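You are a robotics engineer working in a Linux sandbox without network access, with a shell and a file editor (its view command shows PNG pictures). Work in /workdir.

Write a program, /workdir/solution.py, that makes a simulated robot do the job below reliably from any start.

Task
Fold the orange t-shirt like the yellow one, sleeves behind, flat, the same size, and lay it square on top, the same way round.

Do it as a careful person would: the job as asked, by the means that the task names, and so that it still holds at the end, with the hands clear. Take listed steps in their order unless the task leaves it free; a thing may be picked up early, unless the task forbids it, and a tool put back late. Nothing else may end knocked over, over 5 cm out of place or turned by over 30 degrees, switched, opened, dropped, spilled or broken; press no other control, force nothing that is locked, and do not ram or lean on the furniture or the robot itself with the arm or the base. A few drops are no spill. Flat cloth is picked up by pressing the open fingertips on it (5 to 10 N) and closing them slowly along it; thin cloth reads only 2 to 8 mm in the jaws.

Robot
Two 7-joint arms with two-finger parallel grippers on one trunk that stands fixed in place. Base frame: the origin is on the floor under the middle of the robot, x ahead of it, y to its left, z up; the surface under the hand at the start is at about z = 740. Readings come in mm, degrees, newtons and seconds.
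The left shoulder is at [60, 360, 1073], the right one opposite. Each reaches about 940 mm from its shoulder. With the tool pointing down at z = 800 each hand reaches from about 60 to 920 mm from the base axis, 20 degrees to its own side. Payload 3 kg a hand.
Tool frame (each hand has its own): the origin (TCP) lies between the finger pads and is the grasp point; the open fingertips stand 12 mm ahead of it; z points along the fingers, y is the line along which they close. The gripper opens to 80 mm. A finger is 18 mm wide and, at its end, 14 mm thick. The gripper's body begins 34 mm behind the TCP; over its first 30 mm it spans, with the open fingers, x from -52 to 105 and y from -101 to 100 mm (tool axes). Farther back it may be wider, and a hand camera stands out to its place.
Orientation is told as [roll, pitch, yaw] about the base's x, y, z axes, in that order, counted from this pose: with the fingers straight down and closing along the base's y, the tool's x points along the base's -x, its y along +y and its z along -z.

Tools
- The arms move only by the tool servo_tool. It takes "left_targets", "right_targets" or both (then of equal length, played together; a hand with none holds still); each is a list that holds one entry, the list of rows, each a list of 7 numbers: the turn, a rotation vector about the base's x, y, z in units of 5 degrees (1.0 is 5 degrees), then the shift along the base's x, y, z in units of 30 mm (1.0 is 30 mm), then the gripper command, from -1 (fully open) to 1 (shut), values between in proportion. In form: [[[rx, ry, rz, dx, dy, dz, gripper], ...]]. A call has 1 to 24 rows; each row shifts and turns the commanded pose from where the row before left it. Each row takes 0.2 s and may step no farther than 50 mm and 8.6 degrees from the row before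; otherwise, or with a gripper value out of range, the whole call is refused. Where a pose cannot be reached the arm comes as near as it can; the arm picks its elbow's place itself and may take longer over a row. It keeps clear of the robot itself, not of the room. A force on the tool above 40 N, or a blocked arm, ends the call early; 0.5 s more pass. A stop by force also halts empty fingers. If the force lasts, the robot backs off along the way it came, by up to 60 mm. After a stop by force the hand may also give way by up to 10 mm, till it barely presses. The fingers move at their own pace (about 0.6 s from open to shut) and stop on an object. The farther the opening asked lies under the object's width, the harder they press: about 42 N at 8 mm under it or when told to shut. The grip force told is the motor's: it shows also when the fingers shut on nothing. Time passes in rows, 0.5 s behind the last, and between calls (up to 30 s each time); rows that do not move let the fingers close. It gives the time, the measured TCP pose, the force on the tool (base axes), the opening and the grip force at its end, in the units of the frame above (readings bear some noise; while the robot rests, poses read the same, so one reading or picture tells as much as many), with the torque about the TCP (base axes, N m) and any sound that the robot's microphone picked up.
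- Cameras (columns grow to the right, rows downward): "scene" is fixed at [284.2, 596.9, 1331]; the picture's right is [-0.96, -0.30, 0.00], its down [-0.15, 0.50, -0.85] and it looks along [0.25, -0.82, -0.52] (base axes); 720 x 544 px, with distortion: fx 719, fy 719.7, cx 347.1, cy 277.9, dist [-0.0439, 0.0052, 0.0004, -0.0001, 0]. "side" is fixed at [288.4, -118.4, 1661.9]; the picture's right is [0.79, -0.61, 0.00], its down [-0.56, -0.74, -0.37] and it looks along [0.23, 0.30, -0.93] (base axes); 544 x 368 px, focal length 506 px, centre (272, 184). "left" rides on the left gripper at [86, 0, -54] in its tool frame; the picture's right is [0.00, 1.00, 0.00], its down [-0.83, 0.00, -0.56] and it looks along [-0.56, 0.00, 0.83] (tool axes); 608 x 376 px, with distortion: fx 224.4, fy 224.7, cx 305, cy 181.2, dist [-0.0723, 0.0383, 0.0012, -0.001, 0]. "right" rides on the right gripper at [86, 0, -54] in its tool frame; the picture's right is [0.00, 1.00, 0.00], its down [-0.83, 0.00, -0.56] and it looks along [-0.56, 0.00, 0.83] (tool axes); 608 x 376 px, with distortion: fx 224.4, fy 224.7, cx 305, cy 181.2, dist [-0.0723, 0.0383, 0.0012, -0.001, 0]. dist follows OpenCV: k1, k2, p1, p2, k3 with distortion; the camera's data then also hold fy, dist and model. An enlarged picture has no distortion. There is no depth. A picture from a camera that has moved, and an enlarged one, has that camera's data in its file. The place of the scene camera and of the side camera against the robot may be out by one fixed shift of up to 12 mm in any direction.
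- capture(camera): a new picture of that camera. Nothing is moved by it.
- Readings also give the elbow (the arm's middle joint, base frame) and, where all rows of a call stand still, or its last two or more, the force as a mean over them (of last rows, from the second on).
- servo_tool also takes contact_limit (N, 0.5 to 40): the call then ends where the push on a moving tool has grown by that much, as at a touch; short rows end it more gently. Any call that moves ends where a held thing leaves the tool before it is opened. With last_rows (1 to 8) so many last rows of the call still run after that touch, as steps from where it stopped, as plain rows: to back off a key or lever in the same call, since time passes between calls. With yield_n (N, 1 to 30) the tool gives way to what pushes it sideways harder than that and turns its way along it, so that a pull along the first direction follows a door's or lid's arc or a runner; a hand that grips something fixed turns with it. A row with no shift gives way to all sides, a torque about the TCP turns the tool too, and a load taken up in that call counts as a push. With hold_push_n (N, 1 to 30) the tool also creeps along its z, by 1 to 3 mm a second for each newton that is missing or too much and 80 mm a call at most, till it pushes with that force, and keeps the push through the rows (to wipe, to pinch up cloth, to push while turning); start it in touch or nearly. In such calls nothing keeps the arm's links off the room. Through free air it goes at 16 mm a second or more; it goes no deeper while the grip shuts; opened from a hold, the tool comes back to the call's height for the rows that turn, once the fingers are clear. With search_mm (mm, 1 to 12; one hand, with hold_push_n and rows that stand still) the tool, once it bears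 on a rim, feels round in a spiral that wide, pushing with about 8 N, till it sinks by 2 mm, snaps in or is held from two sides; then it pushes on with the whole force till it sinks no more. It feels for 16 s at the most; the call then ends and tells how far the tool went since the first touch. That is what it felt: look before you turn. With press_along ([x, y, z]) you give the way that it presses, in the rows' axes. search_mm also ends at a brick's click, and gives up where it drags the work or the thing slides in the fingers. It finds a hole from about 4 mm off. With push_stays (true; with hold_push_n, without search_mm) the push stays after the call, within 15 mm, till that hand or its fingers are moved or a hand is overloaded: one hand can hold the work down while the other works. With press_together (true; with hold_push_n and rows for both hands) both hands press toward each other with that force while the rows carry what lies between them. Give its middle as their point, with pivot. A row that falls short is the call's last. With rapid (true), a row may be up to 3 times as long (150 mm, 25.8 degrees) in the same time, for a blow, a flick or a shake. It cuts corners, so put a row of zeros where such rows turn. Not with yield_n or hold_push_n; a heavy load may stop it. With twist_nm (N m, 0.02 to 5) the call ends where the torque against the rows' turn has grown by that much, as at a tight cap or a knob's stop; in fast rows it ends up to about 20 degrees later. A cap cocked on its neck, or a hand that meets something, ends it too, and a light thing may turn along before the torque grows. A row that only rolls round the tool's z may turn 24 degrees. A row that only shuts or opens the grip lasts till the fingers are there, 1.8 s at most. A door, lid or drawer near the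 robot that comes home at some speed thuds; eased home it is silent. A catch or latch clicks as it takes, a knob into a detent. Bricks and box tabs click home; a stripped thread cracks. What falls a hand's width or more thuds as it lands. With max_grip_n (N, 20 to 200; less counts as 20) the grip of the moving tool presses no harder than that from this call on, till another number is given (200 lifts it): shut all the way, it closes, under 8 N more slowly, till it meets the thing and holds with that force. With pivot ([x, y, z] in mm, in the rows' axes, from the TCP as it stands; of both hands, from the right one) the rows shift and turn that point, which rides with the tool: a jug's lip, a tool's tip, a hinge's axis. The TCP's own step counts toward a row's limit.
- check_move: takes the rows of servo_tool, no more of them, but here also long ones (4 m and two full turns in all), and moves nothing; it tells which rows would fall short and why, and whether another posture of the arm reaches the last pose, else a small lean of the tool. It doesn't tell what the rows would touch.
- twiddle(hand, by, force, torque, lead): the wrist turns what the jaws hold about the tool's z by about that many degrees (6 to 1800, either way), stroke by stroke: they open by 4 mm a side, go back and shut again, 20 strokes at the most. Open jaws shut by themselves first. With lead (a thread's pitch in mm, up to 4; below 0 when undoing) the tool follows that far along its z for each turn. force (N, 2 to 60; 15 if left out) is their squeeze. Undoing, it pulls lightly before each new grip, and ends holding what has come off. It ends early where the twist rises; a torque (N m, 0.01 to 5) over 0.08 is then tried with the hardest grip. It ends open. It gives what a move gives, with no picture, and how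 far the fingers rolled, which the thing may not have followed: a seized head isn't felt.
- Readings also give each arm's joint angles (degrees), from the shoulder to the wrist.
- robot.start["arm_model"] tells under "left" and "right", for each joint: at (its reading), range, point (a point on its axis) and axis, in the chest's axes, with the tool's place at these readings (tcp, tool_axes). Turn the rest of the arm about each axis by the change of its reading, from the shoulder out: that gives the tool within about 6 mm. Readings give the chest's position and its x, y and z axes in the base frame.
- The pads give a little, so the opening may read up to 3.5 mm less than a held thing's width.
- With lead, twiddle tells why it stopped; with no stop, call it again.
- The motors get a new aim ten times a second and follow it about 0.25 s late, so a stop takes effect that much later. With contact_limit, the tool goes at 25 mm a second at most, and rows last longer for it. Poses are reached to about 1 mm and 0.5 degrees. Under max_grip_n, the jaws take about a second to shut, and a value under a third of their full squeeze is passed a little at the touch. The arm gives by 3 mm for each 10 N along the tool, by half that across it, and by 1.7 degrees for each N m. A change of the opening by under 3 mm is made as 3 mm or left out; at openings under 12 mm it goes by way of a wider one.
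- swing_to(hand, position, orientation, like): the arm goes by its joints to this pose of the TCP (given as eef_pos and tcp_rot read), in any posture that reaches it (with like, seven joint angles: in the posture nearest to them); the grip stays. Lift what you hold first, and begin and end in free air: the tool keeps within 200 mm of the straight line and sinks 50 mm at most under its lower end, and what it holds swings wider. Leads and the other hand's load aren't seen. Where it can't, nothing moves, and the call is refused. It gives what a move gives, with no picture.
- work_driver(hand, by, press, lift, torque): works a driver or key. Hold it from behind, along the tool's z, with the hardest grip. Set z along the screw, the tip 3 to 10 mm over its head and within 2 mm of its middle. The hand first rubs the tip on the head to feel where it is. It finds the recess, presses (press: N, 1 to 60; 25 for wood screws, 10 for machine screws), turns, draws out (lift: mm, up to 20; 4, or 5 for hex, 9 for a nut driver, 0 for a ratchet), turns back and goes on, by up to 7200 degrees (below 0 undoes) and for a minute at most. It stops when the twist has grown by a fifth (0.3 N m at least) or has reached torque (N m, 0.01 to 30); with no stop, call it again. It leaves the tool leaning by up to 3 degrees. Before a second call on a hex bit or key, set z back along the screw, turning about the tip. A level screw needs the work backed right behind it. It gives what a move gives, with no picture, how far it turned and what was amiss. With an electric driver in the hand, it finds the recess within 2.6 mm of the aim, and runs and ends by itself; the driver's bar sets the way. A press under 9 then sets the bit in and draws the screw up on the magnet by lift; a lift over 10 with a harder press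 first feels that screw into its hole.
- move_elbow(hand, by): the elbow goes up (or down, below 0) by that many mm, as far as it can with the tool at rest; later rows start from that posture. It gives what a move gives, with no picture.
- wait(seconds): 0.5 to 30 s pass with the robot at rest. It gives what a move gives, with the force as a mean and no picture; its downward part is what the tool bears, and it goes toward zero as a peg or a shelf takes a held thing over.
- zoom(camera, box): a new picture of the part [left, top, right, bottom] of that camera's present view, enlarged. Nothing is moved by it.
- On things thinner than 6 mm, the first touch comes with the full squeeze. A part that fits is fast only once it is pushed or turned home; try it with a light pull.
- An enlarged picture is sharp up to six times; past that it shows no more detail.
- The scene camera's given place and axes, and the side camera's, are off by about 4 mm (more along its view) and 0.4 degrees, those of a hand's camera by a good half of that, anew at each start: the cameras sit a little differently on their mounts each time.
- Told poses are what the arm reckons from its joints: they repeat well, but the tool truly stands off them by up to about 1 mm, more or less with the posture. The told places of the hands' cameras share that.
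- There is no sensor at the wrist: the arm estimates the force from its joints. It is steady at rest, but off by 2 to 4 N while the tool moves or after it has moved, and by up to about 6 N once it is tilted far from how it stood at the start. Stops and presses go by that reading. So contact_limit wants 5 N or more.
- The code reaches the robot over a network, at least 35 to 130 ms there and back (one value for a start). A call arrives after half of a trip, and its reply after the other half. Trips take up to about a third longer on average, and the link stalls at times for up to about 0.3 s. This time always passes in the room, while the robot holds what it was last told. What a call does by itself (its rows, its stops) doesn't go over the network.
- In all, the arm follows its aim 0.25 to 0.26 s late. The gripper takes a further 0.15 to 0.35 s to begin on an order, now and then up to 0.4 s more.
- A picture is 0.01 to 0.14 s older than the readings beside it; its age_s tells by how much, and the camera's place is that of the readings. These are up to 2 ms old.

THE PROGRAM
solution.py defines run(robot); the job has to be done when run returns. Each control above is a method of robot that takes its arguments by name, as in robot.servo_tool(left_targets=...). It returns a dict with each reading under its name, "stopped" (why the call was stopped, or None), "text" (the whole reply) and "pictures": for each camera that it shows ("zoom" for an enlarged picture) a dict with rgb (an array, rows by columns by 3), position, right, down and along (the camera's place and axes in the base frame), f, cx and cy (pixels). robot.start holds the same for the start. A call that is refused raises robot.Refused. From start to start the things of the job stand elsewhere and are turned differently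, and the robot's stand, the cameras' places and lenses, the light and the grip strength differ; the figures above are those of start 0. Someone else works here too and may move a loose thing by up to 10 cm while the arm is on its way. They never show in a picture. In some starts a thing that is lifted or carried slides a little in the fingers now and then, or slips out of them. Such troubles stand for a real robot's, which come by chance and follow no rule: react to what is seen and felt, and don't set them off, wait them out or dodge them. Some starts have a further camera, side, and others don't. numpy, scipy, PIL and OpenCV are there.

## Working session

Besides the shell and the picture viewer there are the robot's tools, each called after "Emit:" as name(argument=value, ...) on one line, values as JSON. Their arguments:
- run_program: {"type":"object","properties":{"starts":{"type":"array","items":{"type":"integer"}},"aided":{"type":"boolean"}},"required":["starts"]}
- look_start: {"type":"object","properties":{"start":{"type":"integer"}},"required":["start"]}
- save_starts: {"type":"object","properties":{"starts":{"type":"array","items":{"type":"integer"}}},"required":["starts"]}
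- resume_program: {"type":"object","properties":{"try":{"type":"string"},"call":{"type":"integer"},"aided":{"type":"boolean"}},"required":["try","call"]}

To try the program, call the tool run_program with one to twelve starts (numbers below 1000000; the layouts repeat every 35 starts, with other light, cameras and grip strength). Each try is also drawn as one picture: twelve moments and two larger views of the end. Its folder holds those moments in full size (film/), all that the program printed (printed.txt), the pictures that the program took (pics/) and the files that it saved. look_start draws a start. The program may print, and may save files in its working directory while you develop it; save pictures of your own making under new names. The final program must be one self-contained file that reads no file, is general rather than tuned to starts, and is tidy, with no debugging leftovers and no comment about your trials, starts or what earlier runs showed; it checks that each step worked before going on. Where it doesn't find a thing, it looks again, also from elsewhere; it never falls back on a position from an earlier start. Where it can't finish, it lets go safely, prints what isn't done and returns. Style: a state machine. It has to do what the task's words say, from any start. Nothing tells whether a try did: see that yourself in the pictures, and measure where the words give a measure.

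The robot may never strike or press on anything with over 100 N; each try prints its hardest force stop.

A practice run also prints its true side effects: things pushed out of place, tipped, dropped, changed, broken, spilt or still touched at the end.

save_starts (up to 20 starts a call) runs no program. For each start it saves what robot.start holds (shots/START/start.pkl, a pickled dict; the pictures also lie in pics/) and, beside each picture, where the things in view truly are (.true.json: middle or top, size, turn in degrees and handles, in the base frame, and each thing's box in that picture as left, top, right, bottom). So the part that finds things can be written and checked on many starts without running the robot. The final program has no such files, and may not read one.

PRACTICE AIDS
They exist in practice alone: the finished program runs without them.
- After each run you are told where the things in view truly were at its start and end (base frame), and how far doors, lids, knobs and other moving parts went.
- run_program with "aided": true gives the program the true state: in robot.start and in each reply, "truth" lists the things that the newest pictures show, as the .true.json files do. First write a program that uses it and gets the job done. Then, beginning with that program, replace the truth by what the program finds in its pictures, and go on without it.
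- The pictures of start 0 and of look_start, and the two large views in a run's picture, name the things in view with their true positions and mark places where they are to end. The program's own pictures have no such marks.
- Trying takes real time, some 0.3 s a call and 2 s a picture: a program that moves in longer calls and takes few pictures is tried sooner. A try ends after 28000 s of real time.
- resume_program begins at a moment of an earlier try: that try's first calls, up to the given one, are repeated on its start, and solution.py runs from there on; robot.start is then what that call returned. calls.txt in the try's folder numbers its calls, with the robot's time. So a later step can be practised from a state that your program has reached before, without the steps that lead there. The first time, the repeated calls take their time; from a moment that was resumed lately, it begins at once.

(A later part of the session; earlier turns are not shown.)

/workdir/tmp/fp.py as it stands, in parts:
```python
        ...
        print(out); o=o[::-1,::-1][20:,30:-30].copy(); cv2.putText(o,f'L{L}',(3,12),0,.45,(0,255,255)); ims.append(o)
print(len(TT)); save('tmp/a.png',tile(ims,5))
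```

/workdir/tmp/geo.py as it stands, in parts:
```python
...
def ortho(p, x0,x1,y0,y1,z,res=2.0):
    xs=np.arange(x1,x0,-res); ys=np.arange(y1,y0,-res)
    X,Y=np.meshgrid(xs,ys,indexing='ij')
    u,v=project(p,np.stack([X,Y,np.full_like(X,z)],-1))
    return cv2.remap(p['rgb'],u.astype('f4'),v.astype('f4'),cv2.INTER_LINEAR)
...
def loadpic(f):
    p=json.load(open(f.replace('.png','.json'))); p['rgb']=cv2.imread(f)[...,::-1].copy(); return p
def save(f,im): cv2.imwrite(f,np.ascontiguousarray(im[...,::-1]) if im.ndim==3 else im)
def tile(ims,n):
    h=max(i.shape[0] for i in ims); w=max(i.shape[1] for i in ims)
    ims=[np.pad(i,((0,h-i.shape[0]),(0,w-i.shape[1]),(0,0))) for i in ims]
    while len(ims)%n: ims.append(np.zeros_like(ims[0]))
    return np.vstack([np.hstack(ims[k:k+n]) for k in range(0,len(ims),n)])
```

Emit:
run_program(starts=[1406,1414,1412,1418,1419,1422,1425,1429,1430,1432,1433,1434], aided=false)

```text
start 1406: the program ran to its end; ended at 1018 s after 554 calls; force stops 1, the hardest at 40 N; side effects: none; picture: runs/043_start1406/film.png
truly, at the start (base frame, mm): orange t-shirt middle [427.0, -176.0, 768.0], its own corners (two of the hem, then the upper outer ends) [[444.0, -136.0, 742.0], [409.0, -197.0, 741.0], [497.0, -178.0, 751.0], [480.0, -118.0, 741.0]], the middle of its top edge [478.0, -136.0, 754.0], 20% lying open; folded yellow t-shirt middle [413.0, 202.0, 771.0], turned -95.0 degrees; folded green t-shirt middle [422.0, 188.0, 750.0], turned -98.0 degrees
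truly, at the end (base frame, mm): orange t-shirt middle [413.0, 204.0, 794.0], its own corners (two of the hem, then the upper outer ends) [[435.0, 200.0, 794.0], [449.0, 148.0, 786.0], [462.0, 180.0, 782.0], [444.0, 216.0, 783.0]], the middle of its top edge [533.0, 178.0, 753.0], 29% lying open; folded yellow t-shirt middle [413.0, 202.0, 771.0], turned -95.0 degrees; folded green t-shirt middle [422.0, 188.0, 750.0], turned -98.0 degrees; washing basket middle [895.0, -205.0, 780.0], turned -90.0 degrees
state: begin
state: pick_up
state: take_corner
state: lay_out
state: draw_flat
state: check_flat
state: fold_sides
state: turn_over
state: carry
state: pick_up
state: take_corner
state: change_hands
state: take_corner
state: lay_out
state: pick_up
state: take_corner
state: lay_out
state: draw_flat
state: pick_up
state: take_corner
state: change_hands
state: take_corner
state: lay_out
state: pick_up
state: take_corner
state: lay_out
state: draw_flat
state: check_flat
state: pick_up
state: take_corner
state: change_hands
state: take_corner
state: lay_out
state: pick_up
state: take_corner
state: lay_out
state: draw_flat
state: check_flat
state: pick_up
state: take_corner
state: lay_out
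state: draw_flat
state: check_flat
state: pick_up
state: take_corner
state: change_hands
state: take_corner
state: lay_out
state: pick_up
state: take_corner
state: lay_out
state: draw_flat
state: check_flat
state: fold_sides
state: turn_over
state: carry
state: smooth
state: check_pile
edges beyond the pile's: [-6.  5.  4.  4.]
state: push_pile_back
The orange t-shirt lies folded on the pile.

start 1414: the program ran to its end; ended at 288 s after 142 calls; force stops 0; side effects: none; picture: runs/043_start1414/film.png
truly, at the start (base frame, mm): orange t-shirt middle [516.0, 67.0, 768.0], its own corners (two of the hem, then the upper outer ends) [[536.0, 106.0, 742.0], [497.0, 47.0, 741.0], [586.0, 61.0, 751.0], [573.0, 122.0, 741.0]], the middle of its top edge [570.0, 105.0, 754.0], 19% lying open; folded yellow t-shirt middle [560.0, 478.0, 771.0], turned -81.0 degrees; folded green t-shirt middle [573.0, 478.0, 750.0], turned -83.0 degrees
truly, at the end (base frame, mm): orange t-shirt middle [547.0, 481.0, 796.0], its own corners (two of the hem, then the upper outer ends) [[601.0, 521.0, 783.0], [599.0, 457.0, 785.0], [595.0, 456.0, 793.0], [571.0, 544.0, 796.0]], the middle of its top edge [667.0, 518.0, 772.0], 28% lying open; folded yellow t-shirt middle [551.0, 484.0, 771.0], turned -74.0 degrees; folded green t-shirt middle [559.0, 484.0, 750.0], turned -76.0 degrees
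state: begin
state: pick_up
state: take_corner
state: lay_out
state: draw_flat
state: check_flat
state: fold_sides
state: turn_over
state: carry
state: draw_pile_near
state: carry
state: smooth
state: check_pile
edges beyond the pile's: [5. 5. 3. 4.]
state: push_pile_back
state: push_pile_back
The orange t-shirt lies folded on the pile.

start 1412: the program ran to its end; ended at 232 s after 125 calls; force stops 1, the hardest at 40 N; side effects: none; picture: runs/043_start1412/film.png
truly, at the start (base frame, mm): orange t-shirt middle [504.0, -36.0, 768.0], its own corners (two of the hem, then the upper outer ends) [[507.0, 7.0, 742.0], [493.0, -61.0, 741.0], [570.0, -16.0, 751.0], [536.0, 36.0, 741.0]], the middle of its top edge [540.0, 19.0, 754.0], 19% lying open; folded yellow t-shirt middle [436.0, 252.0, 771.0], turned -98.0 degrees; folded green t-shirt middle [445.0, 237.0, 750.0], turned -100.0 degrees
truly, at the end (base frame, mm): orange t-shirt middle [415.0, 253.0, 796.0], its own corners (two of the hem, then the upper outer ends) [[472.0, 342.0, 782.0], [446.0, 197.0, 786.0], [464.0, 205.0, 783.0], [457.0, 238.0, 791.0]], the middle of its top edge [535.0, 244.0, 783.0], 28% lying open; folded yellow t-shirt middle [436.0, 252.0, 771.0], turned -98.0 degrees; folded green t-shirt middle [445.0, 237.0, 750.0], turned -100.0 degrees
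state: begin
state: pick_up
state: take_corner
state: lay_out
state: draw_flat
state: check_flat
state: fold_sides
state: turn_over
state: carry
state: smooth
state: check_pile
edges beyond the pile's: [ 3. -4.  7. 10.]
state: square_up
state: check_pile
edges beyond the pile's: [ 4. -5.  5. 10.]
state: push_pile_back
The orange t-shirt lies folded on the pile.

start 1418: the program ran to its end; ended at 243 s after 130 calls; force stops 0; side effects: none; picture: runs/043_start1418/film.png
truly, at the start (base frame, mm): orange t-shirt middle [513.0, -74.0, 768.0], its own corners (two of the hem, then the upper outer ends) [[526.0, -33.0, 742.0], [497.0, -97.0, 741.0], [583.0, -69.0, 751.0], [560.0, -11.0, 741.0]], the middle of its top edge [560.0, -29.0, 754.0], 19% lying open; folded yellow t-shirt middle [587.0, 268.0, 771.0], turned -79.0 degrees; folded green t-shirt middle [600.0, 269.0, 750.0], turned -82.0 degrees
truly, at the end (base frame, mm): orange t-shirt middle [582.0, 272.0, 797.0], its own corners (two of the hem, then the upper outer ends) [[641.0, 301.0, 783.0], [626.0, 260.0, 791.0], [639.0, 234.0, 787.0], [600.0, 329.0, 793.0]], the middle of its top edge [703.0, 301.0, 775.0], 27% lying open; folded yellow t-shirt middle [587.0, 268.0, 771.0], turned -79.0 degrees; folded green t-shirt middle [600.0, 269.0, 750.0], turned -82.0 degrees
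state: begin
state: pick_up
state: take_corner
state: lay_out
state: draw_flat
state: check_flat
state: fold_sides
state: turn_over
state: carry
state: smooth
state: check_pile
edges beyond the pile's: [  3.  10. -14.  -3.]
state: push_pile_back
The orange t-shirt lies folded on the pile.

start 1419: the program ran to its end; ended at 956 s after 510 calls; force stops 2, the hardest at 40 N; side effects: none; picture: runs/043_start1419/film.png
truly, at the start (base frame, mm): orange t-shirt middle [537.0, -61.0, 768.0], its own corners (two of the hem, then the upper outer ends) [[523.0, -20.0, 742.0], [537.0, -89.0, 741.0], [590.0, -16.0, 751.0], [538.0, 18.0, 741.0]], the middle of its top edge [549.0, 4.0, 754.0], 20% lying open; folded yellow t-shirt middle [483.0, 243.0, 771.0], turned -82.0 degrees; folded green t-shirt middle [497.0, 242.0, 750.0], turned -85.0 degrees
truly, at the end (base frame, mm): orange t-shirt middle [477.0, 246.0, 796.0], its own corners (two of the hem, then the upper outer ends) [[519.0, 349.0, 747.0], [533.0, 214.0, 788.0], [513.0, 166.0, 794.0], [502.0, 304.0, 797.0]], the middle of its top edge [591.0, 251.0, 783.0], 30% lying open; folded yellow t-shirt middle [483.0, 241.0, 771.0], turned -83.0 degrees; folded green t-shirt middle [497.0, 242.0, 750.0], turned -85.0 degrees
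state: begin
state: pick_up
state: take_corner
state: lay_out
state: draw_flat
state: check_flat
state: fold_sides
state: turn_over
state: carry
state: smooth
state: check_pile
edges beyond the pile's: [11.  3. -1. 17.]
state: square_up
state: check_pile
edges beyond the pile's: [ 5.  3.  1. 17.]
state: take_off
state: take_corner
state: change_hands
state: take_corner
state: lay_out
state: pick_up
state: take_corner
state: lay_out
state: draw_flat
state: check_flat
state: fold_sides
state: turn_over
state: carry
state: smooth
state: check_pile
edges beyond the pile's: [13.  9.  1.  3.]
state: take_off
state: take_corner
state: change_hands
state: take_corner
state: lay_out
state: pick_up
state: take_corner
state: lay_out
state: draw_flat
state: check_flat
state: pick_up
state: take_corner
state: change_hands
state: take_corner
state: lay_out
state: pick_up
state: take_corner
state: lay_out
state: draw_flat
state: check_flat
state: fold_sides
state: turn_over
state: carry
state: smooth
state: check_pile
edges beyond the pile's: [12. 11.  6.  7.]
state: square_up
state: check_pile
edges beyond the pile's: [ 7. 10.  8.  7.]
state: push_pile_back
The orange t-shirt lies folded on the pile.

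start 1422: the program ran to its end; ended at 265 s after 145 calls; force stops 2, the hardest at 40 N; side effects: none; picture: runs/043_start1422/film.png
truly, at the start (base frame, mm): orange t-shirt middle [463.0, -43.0, 768.0], its own corners (two of the hem, then the upper outer ends) [[459.0, 0.0, 742.0], [456.0, -70.0, 741.0], [525.0, -13.0, 751.0], [483.0, 33.0, 741.0]], the middle of its top edge [490.0, 16.0, 754.0], 19% lying open; folded yellow t-shirt middle [429.0, 325.0, 771.0], turned -104.0 degrees; folded green t-shirt middle [436.0, 314.0, 750.0], turned -107.0 degrees
truly, at the end (base frame, mm): orange t-shirt middle [411.0, 327.0, 796.0], its own corners (two of the hem, then the upper outer ends) [[484.0, 342.0, 789.0], [442.0, 259.0, 787.0], [417.0, 291.0, 798.0], [462.0, 348.0, 790.0]], the middle of its top edge [531.0, 297.0, 784.0], 28% lying open; folded yellow t-shirt middle [429.0, 325.0, 771.0], turned -104.0 degrees; folded green t-shirt middle [436.0, 314.0, 750.0], turned -107.0 degrees
state: begin
state: pick_up
state: take_corner
state: lay_out
state: draw_flat
state: check_flat
state: fold_sides
state: turn_over
trouble: there is no cloth in the fingers
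state: turn_over
state: carry
state: smooth
state: check_pile
edges beyond the pile's: [-7.  1.  8. 10.]
state: push_pile_back
The orange t-shirt lies folded on the pile.

start 1425: the program ran to its end; ended at 237 s after 130 calls; force stops 0; side effects: none; picture: runs/043_start1425/film.png
truly, at the start (base frame, mm): orange t-shirt middle [523.0, 18.0, 768.0], its own corners (two of the hem, then the upper outer ends) [[520.0, 61.0, 742.0], [516.0, -9.0, 741.0], [586.0, 47.0, 751.0], [544.0, 94.0, 741.0]], the middle of its top edge [550.0, 77.0, 754.0], 20% lying open; folded yellow t-shirt middle [543.0, 346.0, 771.0], turned -68.0 degrees; folded green t-shirt middle [556.0, 344.0, 750.0], turned -71.0 degrees
truly, at the end (base frame, mm): orange t-shirt middle [549.0, 342.0, 796.0], its own corners (two of the hem, then the upper outer ends) [[583.0, 394.0, 789.0], [622.0, 358.0, 785.0], [603.0, 292.0, 800.0], [563.0, 376.0, 790.0]], the middle of its top edge [663.0, 369.0, 772.0], 29% lying open; folded yellow t-shirt middle [543.0, 346.0, 771.0], turned -68.0 degrees; folded green t-shirt middle [556.0, 344.0, 750.0], turned -71.0 degrees
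state: begin
state: pick_up
state: take_corner
state: lay_out
state: draw_flat
state: check_flat
state: fold_sides
state: turn_over
state: carry
state: smooth
state: check_pile
edges beyond the pile's: [-4.  7. 12. -9.]
state: square_up
state: check_pile
edges beyond the pile's: [-5.  8.  8. -8.]
state: push_pile_back
The orange t-shirt lies folded on the pile.

start 1429: the program ran to its end; ended at 1426 s after 789 calls; force stops 0; side effects: none; picture: runs/043_start1429/film.png
truly, at the start (base frame, mm): orange t-shirt middle [555.0, 33.0, 768.0], its own corners (two of the hem, then the upper outer ends) [[548.0, 76.0, 742.0], [550.0, 6.0, 741.0], [615.0, 69.0, 751.0], [569.0, 111.0, 741.0]], the middle of its top edge [577.0, 95.0, 754.0], 19% lying open; folded yellow t-shirt middle [525.0, 438.0, 771.0], turned -99.0 degrees; folded green t-shirt middle [534.0, 423.0, 750.0], turned -101.0 degrees
truly, at the end (base frame, mm): orange t-shirt middle [516.0, 444.0, 796.0], its own corners (two of the hem, then the upper outer ends) [[569.0, 471.0, 786.0], [561.0, 416.0, 783.0], [560.0, 392.0, 798.0], [578.0, 497.0, 783.0]], the middle of its top edge [637.0, 404.0, 783.0], 28% lying open; folded yellow t-shirt middle [525.0, 438.0, 771.0], turned -99.0 degrees; folded green t-shirt middle [533.0, 423.0, 750.0], turned -101.0 degrees
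state: begin
state: pick_up
state: take_corner
state: lay_out
state: draw_flat
state: check_flat
state: pick_up
state: take_corner
state: change_hands
state: take_corner
state: lay_out
state: pick_up
state: take_corner
state: lay_out
state: draw_flat
state: pick_up
state: take_corner
state: change_hands
state: take_corner
state: lay_out
state: pick_up
state: take_corner
state: lay_out
state: draw_flat
state: check_flat
state: pick_up
state: take_corner
trouble: the hanging tip was missed
state: pick_up
state: take_corner
state: change_hands
state: take_corner
state: lay_out
state: pick_up
state: take_corner
state: lay_out
state: draw_flat
state: pick_up
state: take_corner
state: change_hands
state: take_corner
state: lay_out
state: pick_up
state: take_corner
state: lay_out
state: draw_flat
state: pick_up
state: take_corner
state: change_hands
state: take_corner
state: lay_out
state: pick_up
state: take_corner
state: lay_out
state: draw_flat
state: pick_up
state: take_corner
state: change_hands
state: take_corner
state: lay_out
state: pick_up
state: take_corner
state: change_hands
state: take_corner
state: lay_out
state: pick_up
state: take_corner
state: lay_out
state: draw_flat
state: pick_up
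state: take_corner
state: change_hands
state: take_corner
state: lay_out
state: pick_up
state: take_corner
state: lay_out
state: draw_flat
state: pick_up
state: take_corner
state: change_hands
state: take_corner
state: lay_out
state: pick_up
state: take_corner
state: lay_out
state: draw_flat
state: check_flat
state: fold_sides
state: turn_over
state: carry
state: smooth
state: check_pile
edges beyond the pile's: [  0.   8. -11.   4.]
Not done: the orange t-shirt does not lie neatly folded on the pile; it did not come out neat in several tries

start 1430: the program ran to its end; ended at 232 s after 121 calls; force stops 1, the hardest at 40 N; side effects: none; picture: runs/043_start1430/film.png
truly, at the start (base frame, mm): orange t-shirt middle [589.0, -85.0, 768.0], its own corners (two of the hem, then the upper outer ends) [[603.0, -44.0, 742.0], [572.0, -107.0, 741.0], [658.0, -83.0, 751.0], [638.0, -23.0, 741.0]], the middle of its top edge [637.0, -41.0, 754.0], 19% lying open; folded yellow t-shirt middle [543.0, 230.0, 771.0], turned -72.0 degrees; folded green t-shirt middle [556.0, 230.0, 750.0], turned -75.0 degrees
truly, at the end (base frame, mm): orange t-shirt middle [536.0, 222.0, 796.0], its own corners (two of the hem, then the upper outer ends) [[582.0, 283.0, 784.0], [602.0, 207.0, 784.0], [581.0, 173.0, 795.0], [554.0, 261.0, 791.0]], the middle of its top edge [662.0, 243.0, 781.0], 28% lying open; folded yellow t-shirt middle [543.0, 230.0, 771.0], turned -72.0 degrees; folded green t-shirt middle [556.0, 230.0, 750.0], turned -75.0 degrees
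state: begin
state: pick_up
state: take_corner
state: lay_out
state: draw_flat
state: check_flat
state: fold_sides
state: turn_over
state: carry
state: smooth
state: check_pile
edges beyond the pile's: [-5.  9.  6.  6.]
state: push_pile_back
The orange t-shirt lies folded on the pile.

start 1432: the program ran to its end; ended at 221 s after 121 calls; force stops 0; side effects: none; picture: runs/043_start1432/film.png
truly, at the start (base frame, mm): orange t-shirt middle [460.0, -66.0, 768.0], its own corners (two of the hem, then the upper outer ends) [[465.0, -23.0, 742.0], [449.0, -91.0, 741.0], [527.0, -46.0, 751.0], [494.0, 6.0, 741.0]], the middle of its top edge [497.0, -12.0, 754.0], 19% lying open; folded yellow t-shirt middle [596.0, 259.0, 771.0], turned -83.0 degrees; folded green t-shirt middle [609.0, 257.0, 750.0], turned -86.0 degrees
truly, at the end (base frame, mm): orange t-shirt middle [587.0, 259.0, 797.0], its own corners (two of the hem, then the upper outer ends) [[645.0, 262.0, 790.0], [648.0, 252.0, 783.0], [639.0, 225.0, 794.0], [606.0, 323.0, 796.0]], the middle of its top edge [705.0, 277.0, 783.0], 26% lying open; folded yellow t-shirt middle [596.0, 259.0, 771.0], turned -83.0 degrees; folded green t-shirt middle [609.0, 257.0, 750.0], turned -86.0 degrees
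state: begin
state: pick_up
state: take_corner
state: lay_out
state: draw_flat
state: check_flat
state: fold_sides
state: turn_over
state: carry
state: smooth
state: check_pile
edges beyond the pile's: [-2.  3. -9.  2.]
state: push_pile_back
The orange t-shirt lies folded on the pile.

start 1433: the program ran to its end; ended at 1718 s after 922 calls; force stops 26, the hardest at 40 N; side effects: none; picture: runs/043_start1433/film.png
truly, at the start (base frame, mm): orange t-shirt middle [370.0, -81.0, 768.0], its own corners (two of the hem, then the upper outer ends) [[382.0, -40.0, 742.0], [355.0, -105.0, 741.0], [440.0, -74.0, 751.0], [415.0, -17.0, 741.0]], the middle of its top edge [416.0, -35.0, 754.0], 19% lying open; folded yellow t-shirt middle [429.0, 294.0, 771.0], turned -69.0 degrees; folded green t-shirt middle [442.0, 292.0, 750.0], turned -71.0 degrees
truly, at the end (base frame, mm): orange t-shirt middle [615.0, 32.0, 750.0], its own corners (two of the hem, then the upper outer ends) [[611.0, -237.0, 742.0], [446.0, -70.0, 742.0], [609.0, 197.0, 741.0], [470.0, 65.0, 750.0]], the middle of its top edge [689.0, 194.0, 747.0], 52% lying open; washing basket middle [895.0, -155.0, 780.0], turned -90.0 degrees; folded yellow t-shirt middle [426.0, 298.0, 771.0], turned -65.0 degrees; folded green t-shirt middle [439.0, 295.0, 750.0], turned -69.0 degrees
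te: begin
state: pick_up
state: take_corner
state: lay_out
state: draw_flat
state: check_flat
state: fold_sides
state: turn_over
state: carry
state: smooth
state: check_pile
edges beyond the pile's: [23. 10.  3. 21.]
state: square_up
state: check_pile
edges beyond the pile's: [18. 10.  4. 21.]
state: square_up
state: check_pile
edges beyond the pile's: [10.  7. 13. 22.]
state: square_up
state: check_pile
edges beyond the pile's: [11.  8. 10. 22.]
state: take_off
state: take_corner
state: change_hands
state: take_corner
state: lay_out
state: pick_up
state: take_corner
state: lay_out
state: draw_flat
state: check_flat
state: pick_up
state: take_corner
state: lay_out
state: draw_flat
state: check_flat
state: pick_up
state: take_corner
state: lay_out
state: draw_flat
state: check_flat
state: pick_up
state: take_corner
state: lay_out
state: draw_flat
state: check_flat
state: pick_up
state: take_corner
state: lay_out
state: draw_flat
state: check_flat
state: pick_up
state: take_corner
state: lay_out
state: draw_flat
state: check_flat
state: pick_up
state: take_corner
state: change_hands
state: take_corner
state: lay_out
state: pick_up
state: take_corner
state: lay_out
state: draw_flat
state: check_flat
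state: fold_sides
trouble: there is no cloth in the fingers
state: fold_sides
state: turn_over
trouble: the fingers do not slide shut
state: turn_over
state: carry
state: smooth
state: check_pile
edges beyond the pile's: [20. 10.  7. 14.]
state: square_up
state: check_pile
edges beyond the pile's: [15.  9.  8. 14.]
state: square_up
state: check_pile
edges beyond the pile's: [ 8.  7. 14. 16.]
state: square_up
state: check_pile
edges beyond the pile's: [ 34.  11. -12.  21.]
state: take_off
state: take_corner
state: change_hands
state: take_corner
state: lay_out
state: pick_up
state: take_corner
state: lay_out
state: draw_flat
state: check_flat
state: fold_sides
state: turn_over
trouble: the fingers do not slide shut
state: turn_over
trouble: the fingers do not slide shut
state: turn_over
trouble: there is no cloth in the fingers
state: turn_over
trouble: there is no cloth in the fingers
state: turn_over
trouble: there is no cloth in the fingers
state: pick_up
trouble: stopped in row 4 (right hand): the held thing left the tool; the commanded pose is now the measured one
state: pick_up
state: take_corner
state: change_hands
state: take_corner
state: lay_out
Not done: the orange t-shirt does not lie neatly folded on the pile; it did not come out neat in several tries

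start 1434: the program ran to its end; ended at 248 s after 142 calls; force stops 1, the hardest at 40 N; side effects: none; picture: runs/043_start1434/film.png
truly, at the start (base frame, mm): orange t-shirt middle [507.0, 65.0, 768.0], its own corners (two of the hem, then the upper outer ends) [[525.0, 104.0, 742.0], [488.0, 44.0, 741.0], [576.0, 61.0, 751.0], [562.0, 122.0, 741.0]], the middle of its top edge [559.0, 104.0, 754.0], 20% lying open; folded yellow t-shirt middle [484.0, 343.0, 771.0], turned -82.0 degrees; folded green t-shirt middle [497.0, 342.0, 750.0], turned -84.0 degrees
truly, at the end (base frame, mm): orange t-shirt middle [473.0, 343.0, 795.0], its own corners (two of the hem, then the upper outer ends) [[511.0, 374.0, 784.0], [520.0, 299.0, 788.0], [530.0, 351.0, 787.0], [517.0, 386.0, 783.0]], the middle of its top edge [592.0, 365.0, 783.0], 30% lying open; folded yellow t-shirt middle [484.0, 343.0, 771.0], turned -82.0 degrees; folded green t-shirt middle [497.0, 342.0, 750.0], turned -84.0 degrees
state: begin
state: pick_up
state: take_corner
state: lay_out
state: draw_flat
state: check_flat
state: fold_sides
trouble: there is no cloth in the fingers
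state: fold_sides
state: turn_over
state: carry
state: smooth
state: check_pile
edges beyond the pile's: [ 7.  7.  5. 10.]
state: push_pile_back
The orange t-shirt lies folded on the pile.
```

```bash
cd /workdir; ls runs/043_start1429 runs/043_start1429/film; ls runs/043_start1429/pics | wc -l; ls runs/043_start1429/pics | tail -5; cat tmp/geo.py | head -60
```

```text
runs/043_start1429:
calls.txt
film
film.png
pics
printed.txt
solution.py

runs/043_start1429/film:
00_0s.png
01_38s.png
02_97s.png
03_143s.png
04_237s.png
05_333s.png
06_513s.png
07_711s.png
08_875s.png
09_1031s.png
10_1272s.png
11_1426s.png
564
832_left.png
833_right.json
833_right.png
849_left.json
849_left.png
import numpy as np, cv2, pickle, json, glob
def project(p, P):
    P=np.asarray(P,float); d=P-np.asarray(p['position'])
    x=d@np.asarray(p['right']); y=d@np.asarray(p['down']); z=d@np.asarray(p['along'])
    ok=z>1
    z=np.where(ok,z,1); x=x/z; y=y/z
    r2=x*x+y*y
    if 'dist' in p and p['dist'] is not None:
        k1,k2,p1,p2,k3=p['dist']
        s=1+k1*r2+k2*r2*r2+k3*r2**3
        x,y=x*s+2*p1*x*y+p2*(r2+2*x*x), y*s+p1*(r2+2*y*y)+2*p2*x*y
    u=p['f']*x+p['cx']; v=p.get('fy',p['f'])*y+p['cy']
    u=np.where(ok&(r2<4),u,-1e4)
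    return u,v
def ortho(p, x0,x1,y0,y1,z,res=2.0):
    xs=np.arange(x1,x0,-res); ys=np.arange(y1,y0,-res)
    X,Y=np.meshgrid(xs,ys,indexing='ij')
    u,v=project(p,np.stack([X,Y,np.full_like(X,z)],-1))
    return cv2.remap(p['rgb'],u.astype('f4'),v.astype('f4'),cv2.INTER_LINEAR)
def truth(i):
    th={}
    for f in glob.glob(f'shots/{i}/pics/*.true.json'):
        for t in json.load(open(f))['things']: th[t['name']]=t
    return th
def loadpic(f):
    p=json.load(open(f.replace('.png','.json'))); p['rgb']=cv2.imread(f)[...,::-1].copy(); return p
def save(f,im): cv2.imwrite(f,np.ascontiguousarray(im[...,::-1]) if im.ndim==3 else im)
def tile(ims,n):
    h=max(i.shape[0] for i in ims); w=max(i.shape[1] for i in ims)
    ims=[np.pad(i,((0,h-i.shape[0]),(0,w-i.shape[1]),(0,0))) for i in ims]
    while len(ims)%n: ims.append(np.zeros_like(ims[0]))
    return np.vstack([np.hstack(ims[k:k+n]) for k in range(0,len(ims),n)])
```

View /workdir/runs/043_start1429/film.png

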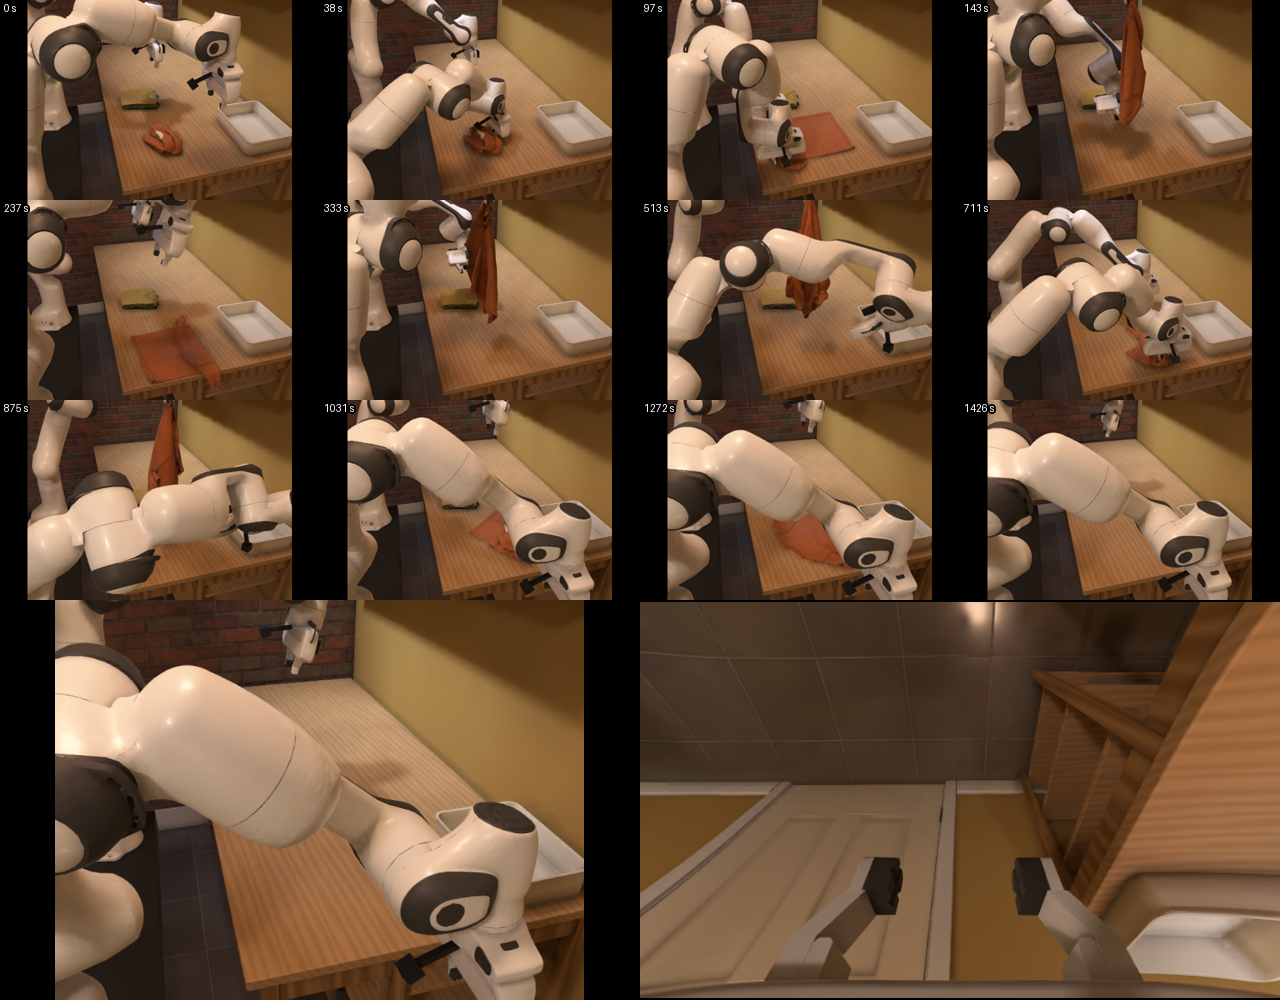

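```bash
cd /workdir && cat > tmp/fin.py <<'EOF'
import sys,glob,os,re
sys.path.insert(0,'tmp')
from geo import *
def last(run,st,k=1):
    fs=sorted(glob.glob(f'runs/{run}_start{st}/pics/*.png'),key=lambda f:int(os.path.basename(f).split('_')[0]))
    return fs[-k]
if __name__=='__main__':
    run=sys.argv[1]; P=eval(sys.argv[2]); ims=[]
    res=float(sys.argv[3]) if len(sys.argv)>3 else 0.9
    for st,(x,y) in P.items():
        f=last(run,st); p=loadpic(f)
        im=ortho(p,x-170,x+170,y-170,y+170,794,res).copy()
        cv2.putText(im,f'{st} {os.path.basename(f)}',(4,16),0,0.55,(255,255,255),2)
        ims.append(im)
    save('tmp/a.png',tile(ims,4))
EOF
python tmp/fin.py 043 "{1406:(413,202),1414:(551,484),1412:(436,252),1418:(587,268),1419:(483,241),1422:(429,325),1425:(543,346),1429:(525,438),1430:(543,230),1432:(596,259),1434:(484,343)}"
```

```text
(no output)
```

View /workdir/tmp/a.png

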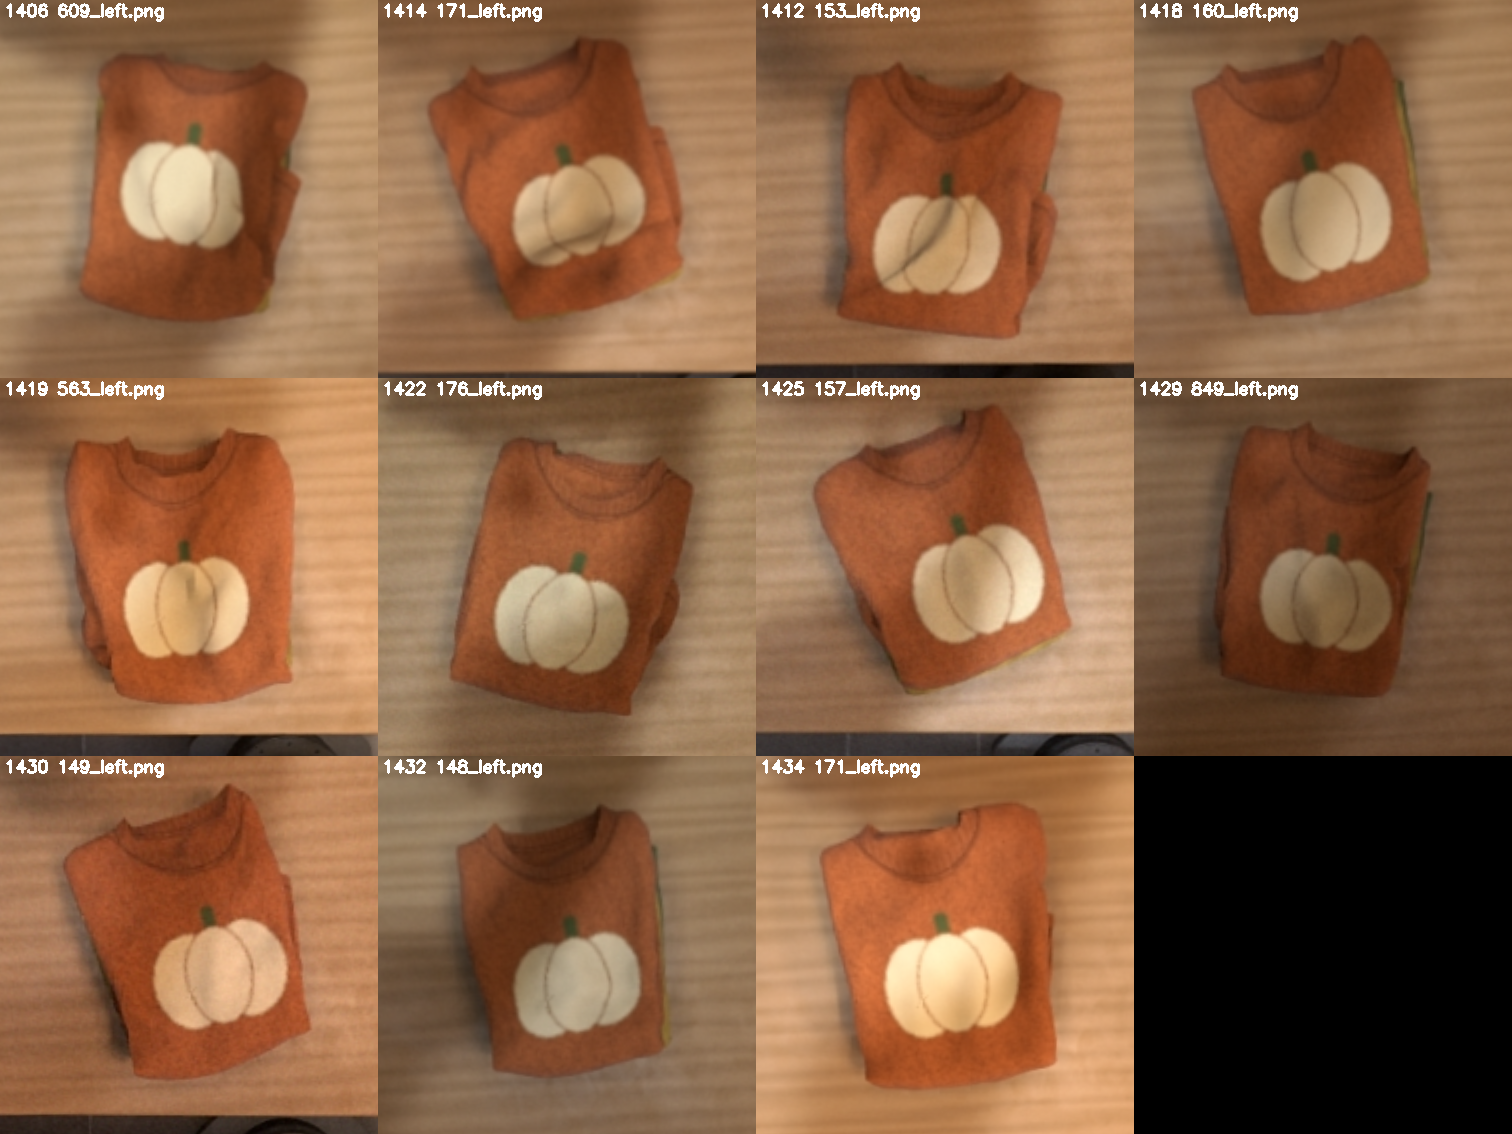

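```bash
cd /workdir && for d in runs/043_start*; do a=$(stat -c %Y $d/solution.py); b=$(stat -c %Y $d/film.png); echo $d $(date -d @$a +%H:%M) $(date -d @$b +%H:%M) $(tail -1 $d/calls.txt | cut -c1-60); done; head -30 runs/043_start1429/calls.txt | cut -c1-200; cat runs/043_start1429/pics/849_left.json | head -c 600
```

```text
runs/043_start1406 15:36 00:00 554 1017.7 s capture
runs/043_start1412 15:36 00:00 125 232.4 s capture
runs/043_start1414 15:37 00:00 142 288.1 s capture
runs/043_start1418 15:37 00:00 130 242.8 s capture
runs/043_start1419 15:37 00:00 510 956.3 s capture
runs/043_start1422 15:36 00:00 145 264.5 s capture
runs/043_start1425 15:36 00:00 130 236.6 s capture
runs/043_start1429 15:37 00:00 789 1425.8 s servo_tool
runs/043_start1430 15:36 00:00 121 231.6 s capture
runs/043_start1432 15:37 00:00 121 220.8 s capture
runs/043_start1433 15:36 00:00 922 1717.8 s servo_tool
runs/043_start1434 15:37 00:00 142 247.9 s capture
1 1.4 s servo_tool
2 2.8 s swing_to
3 4.3 s swing_to
4 5.7 s servo_tool
5 5.7 s capture
6 5.9 s capture
7 7.1 s servo_tool
8 7.2 s capture
9 7.3 s capture
10 10.2 s servo_tool
11 10.3 s capture
12 12.3 s servo_tool
13 16.9 s servo_tool
14 19.9 s servo_tool
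15 21.1 s servo_tool
16 23.0 s servo_tool
17 23.1 s capture
18 25.5 s servo_tool
19 25.6 s capture
20 29.7 s servo_tool
21 30.9 s servo_tool
22 31.0 s capture
23 32.6 s servo_tool
24 38.2 s servo_tool
25 39.8 s servo_tool
26 44.4 s servo_tool
27 45.2 s servo_tool
28 45.3 s capture
29 47.3 s servo_tool
30 47.4 s capture
{"position": [506.9, 440.7, 1229.0], "right": [-0.0005, 1.0, -0.0045], "down": [0.9606, 0.0018, 0.278], "along": [0.278, -0.0042, -0.9606], "f": 224.4, "cx": 305.0, "cy": 181.2, "fy": 224.7, "dist": [-0.0723, 0.0383, 0.0012, -0.001, 0], "model": "radial", "age_s": 0.03}
```

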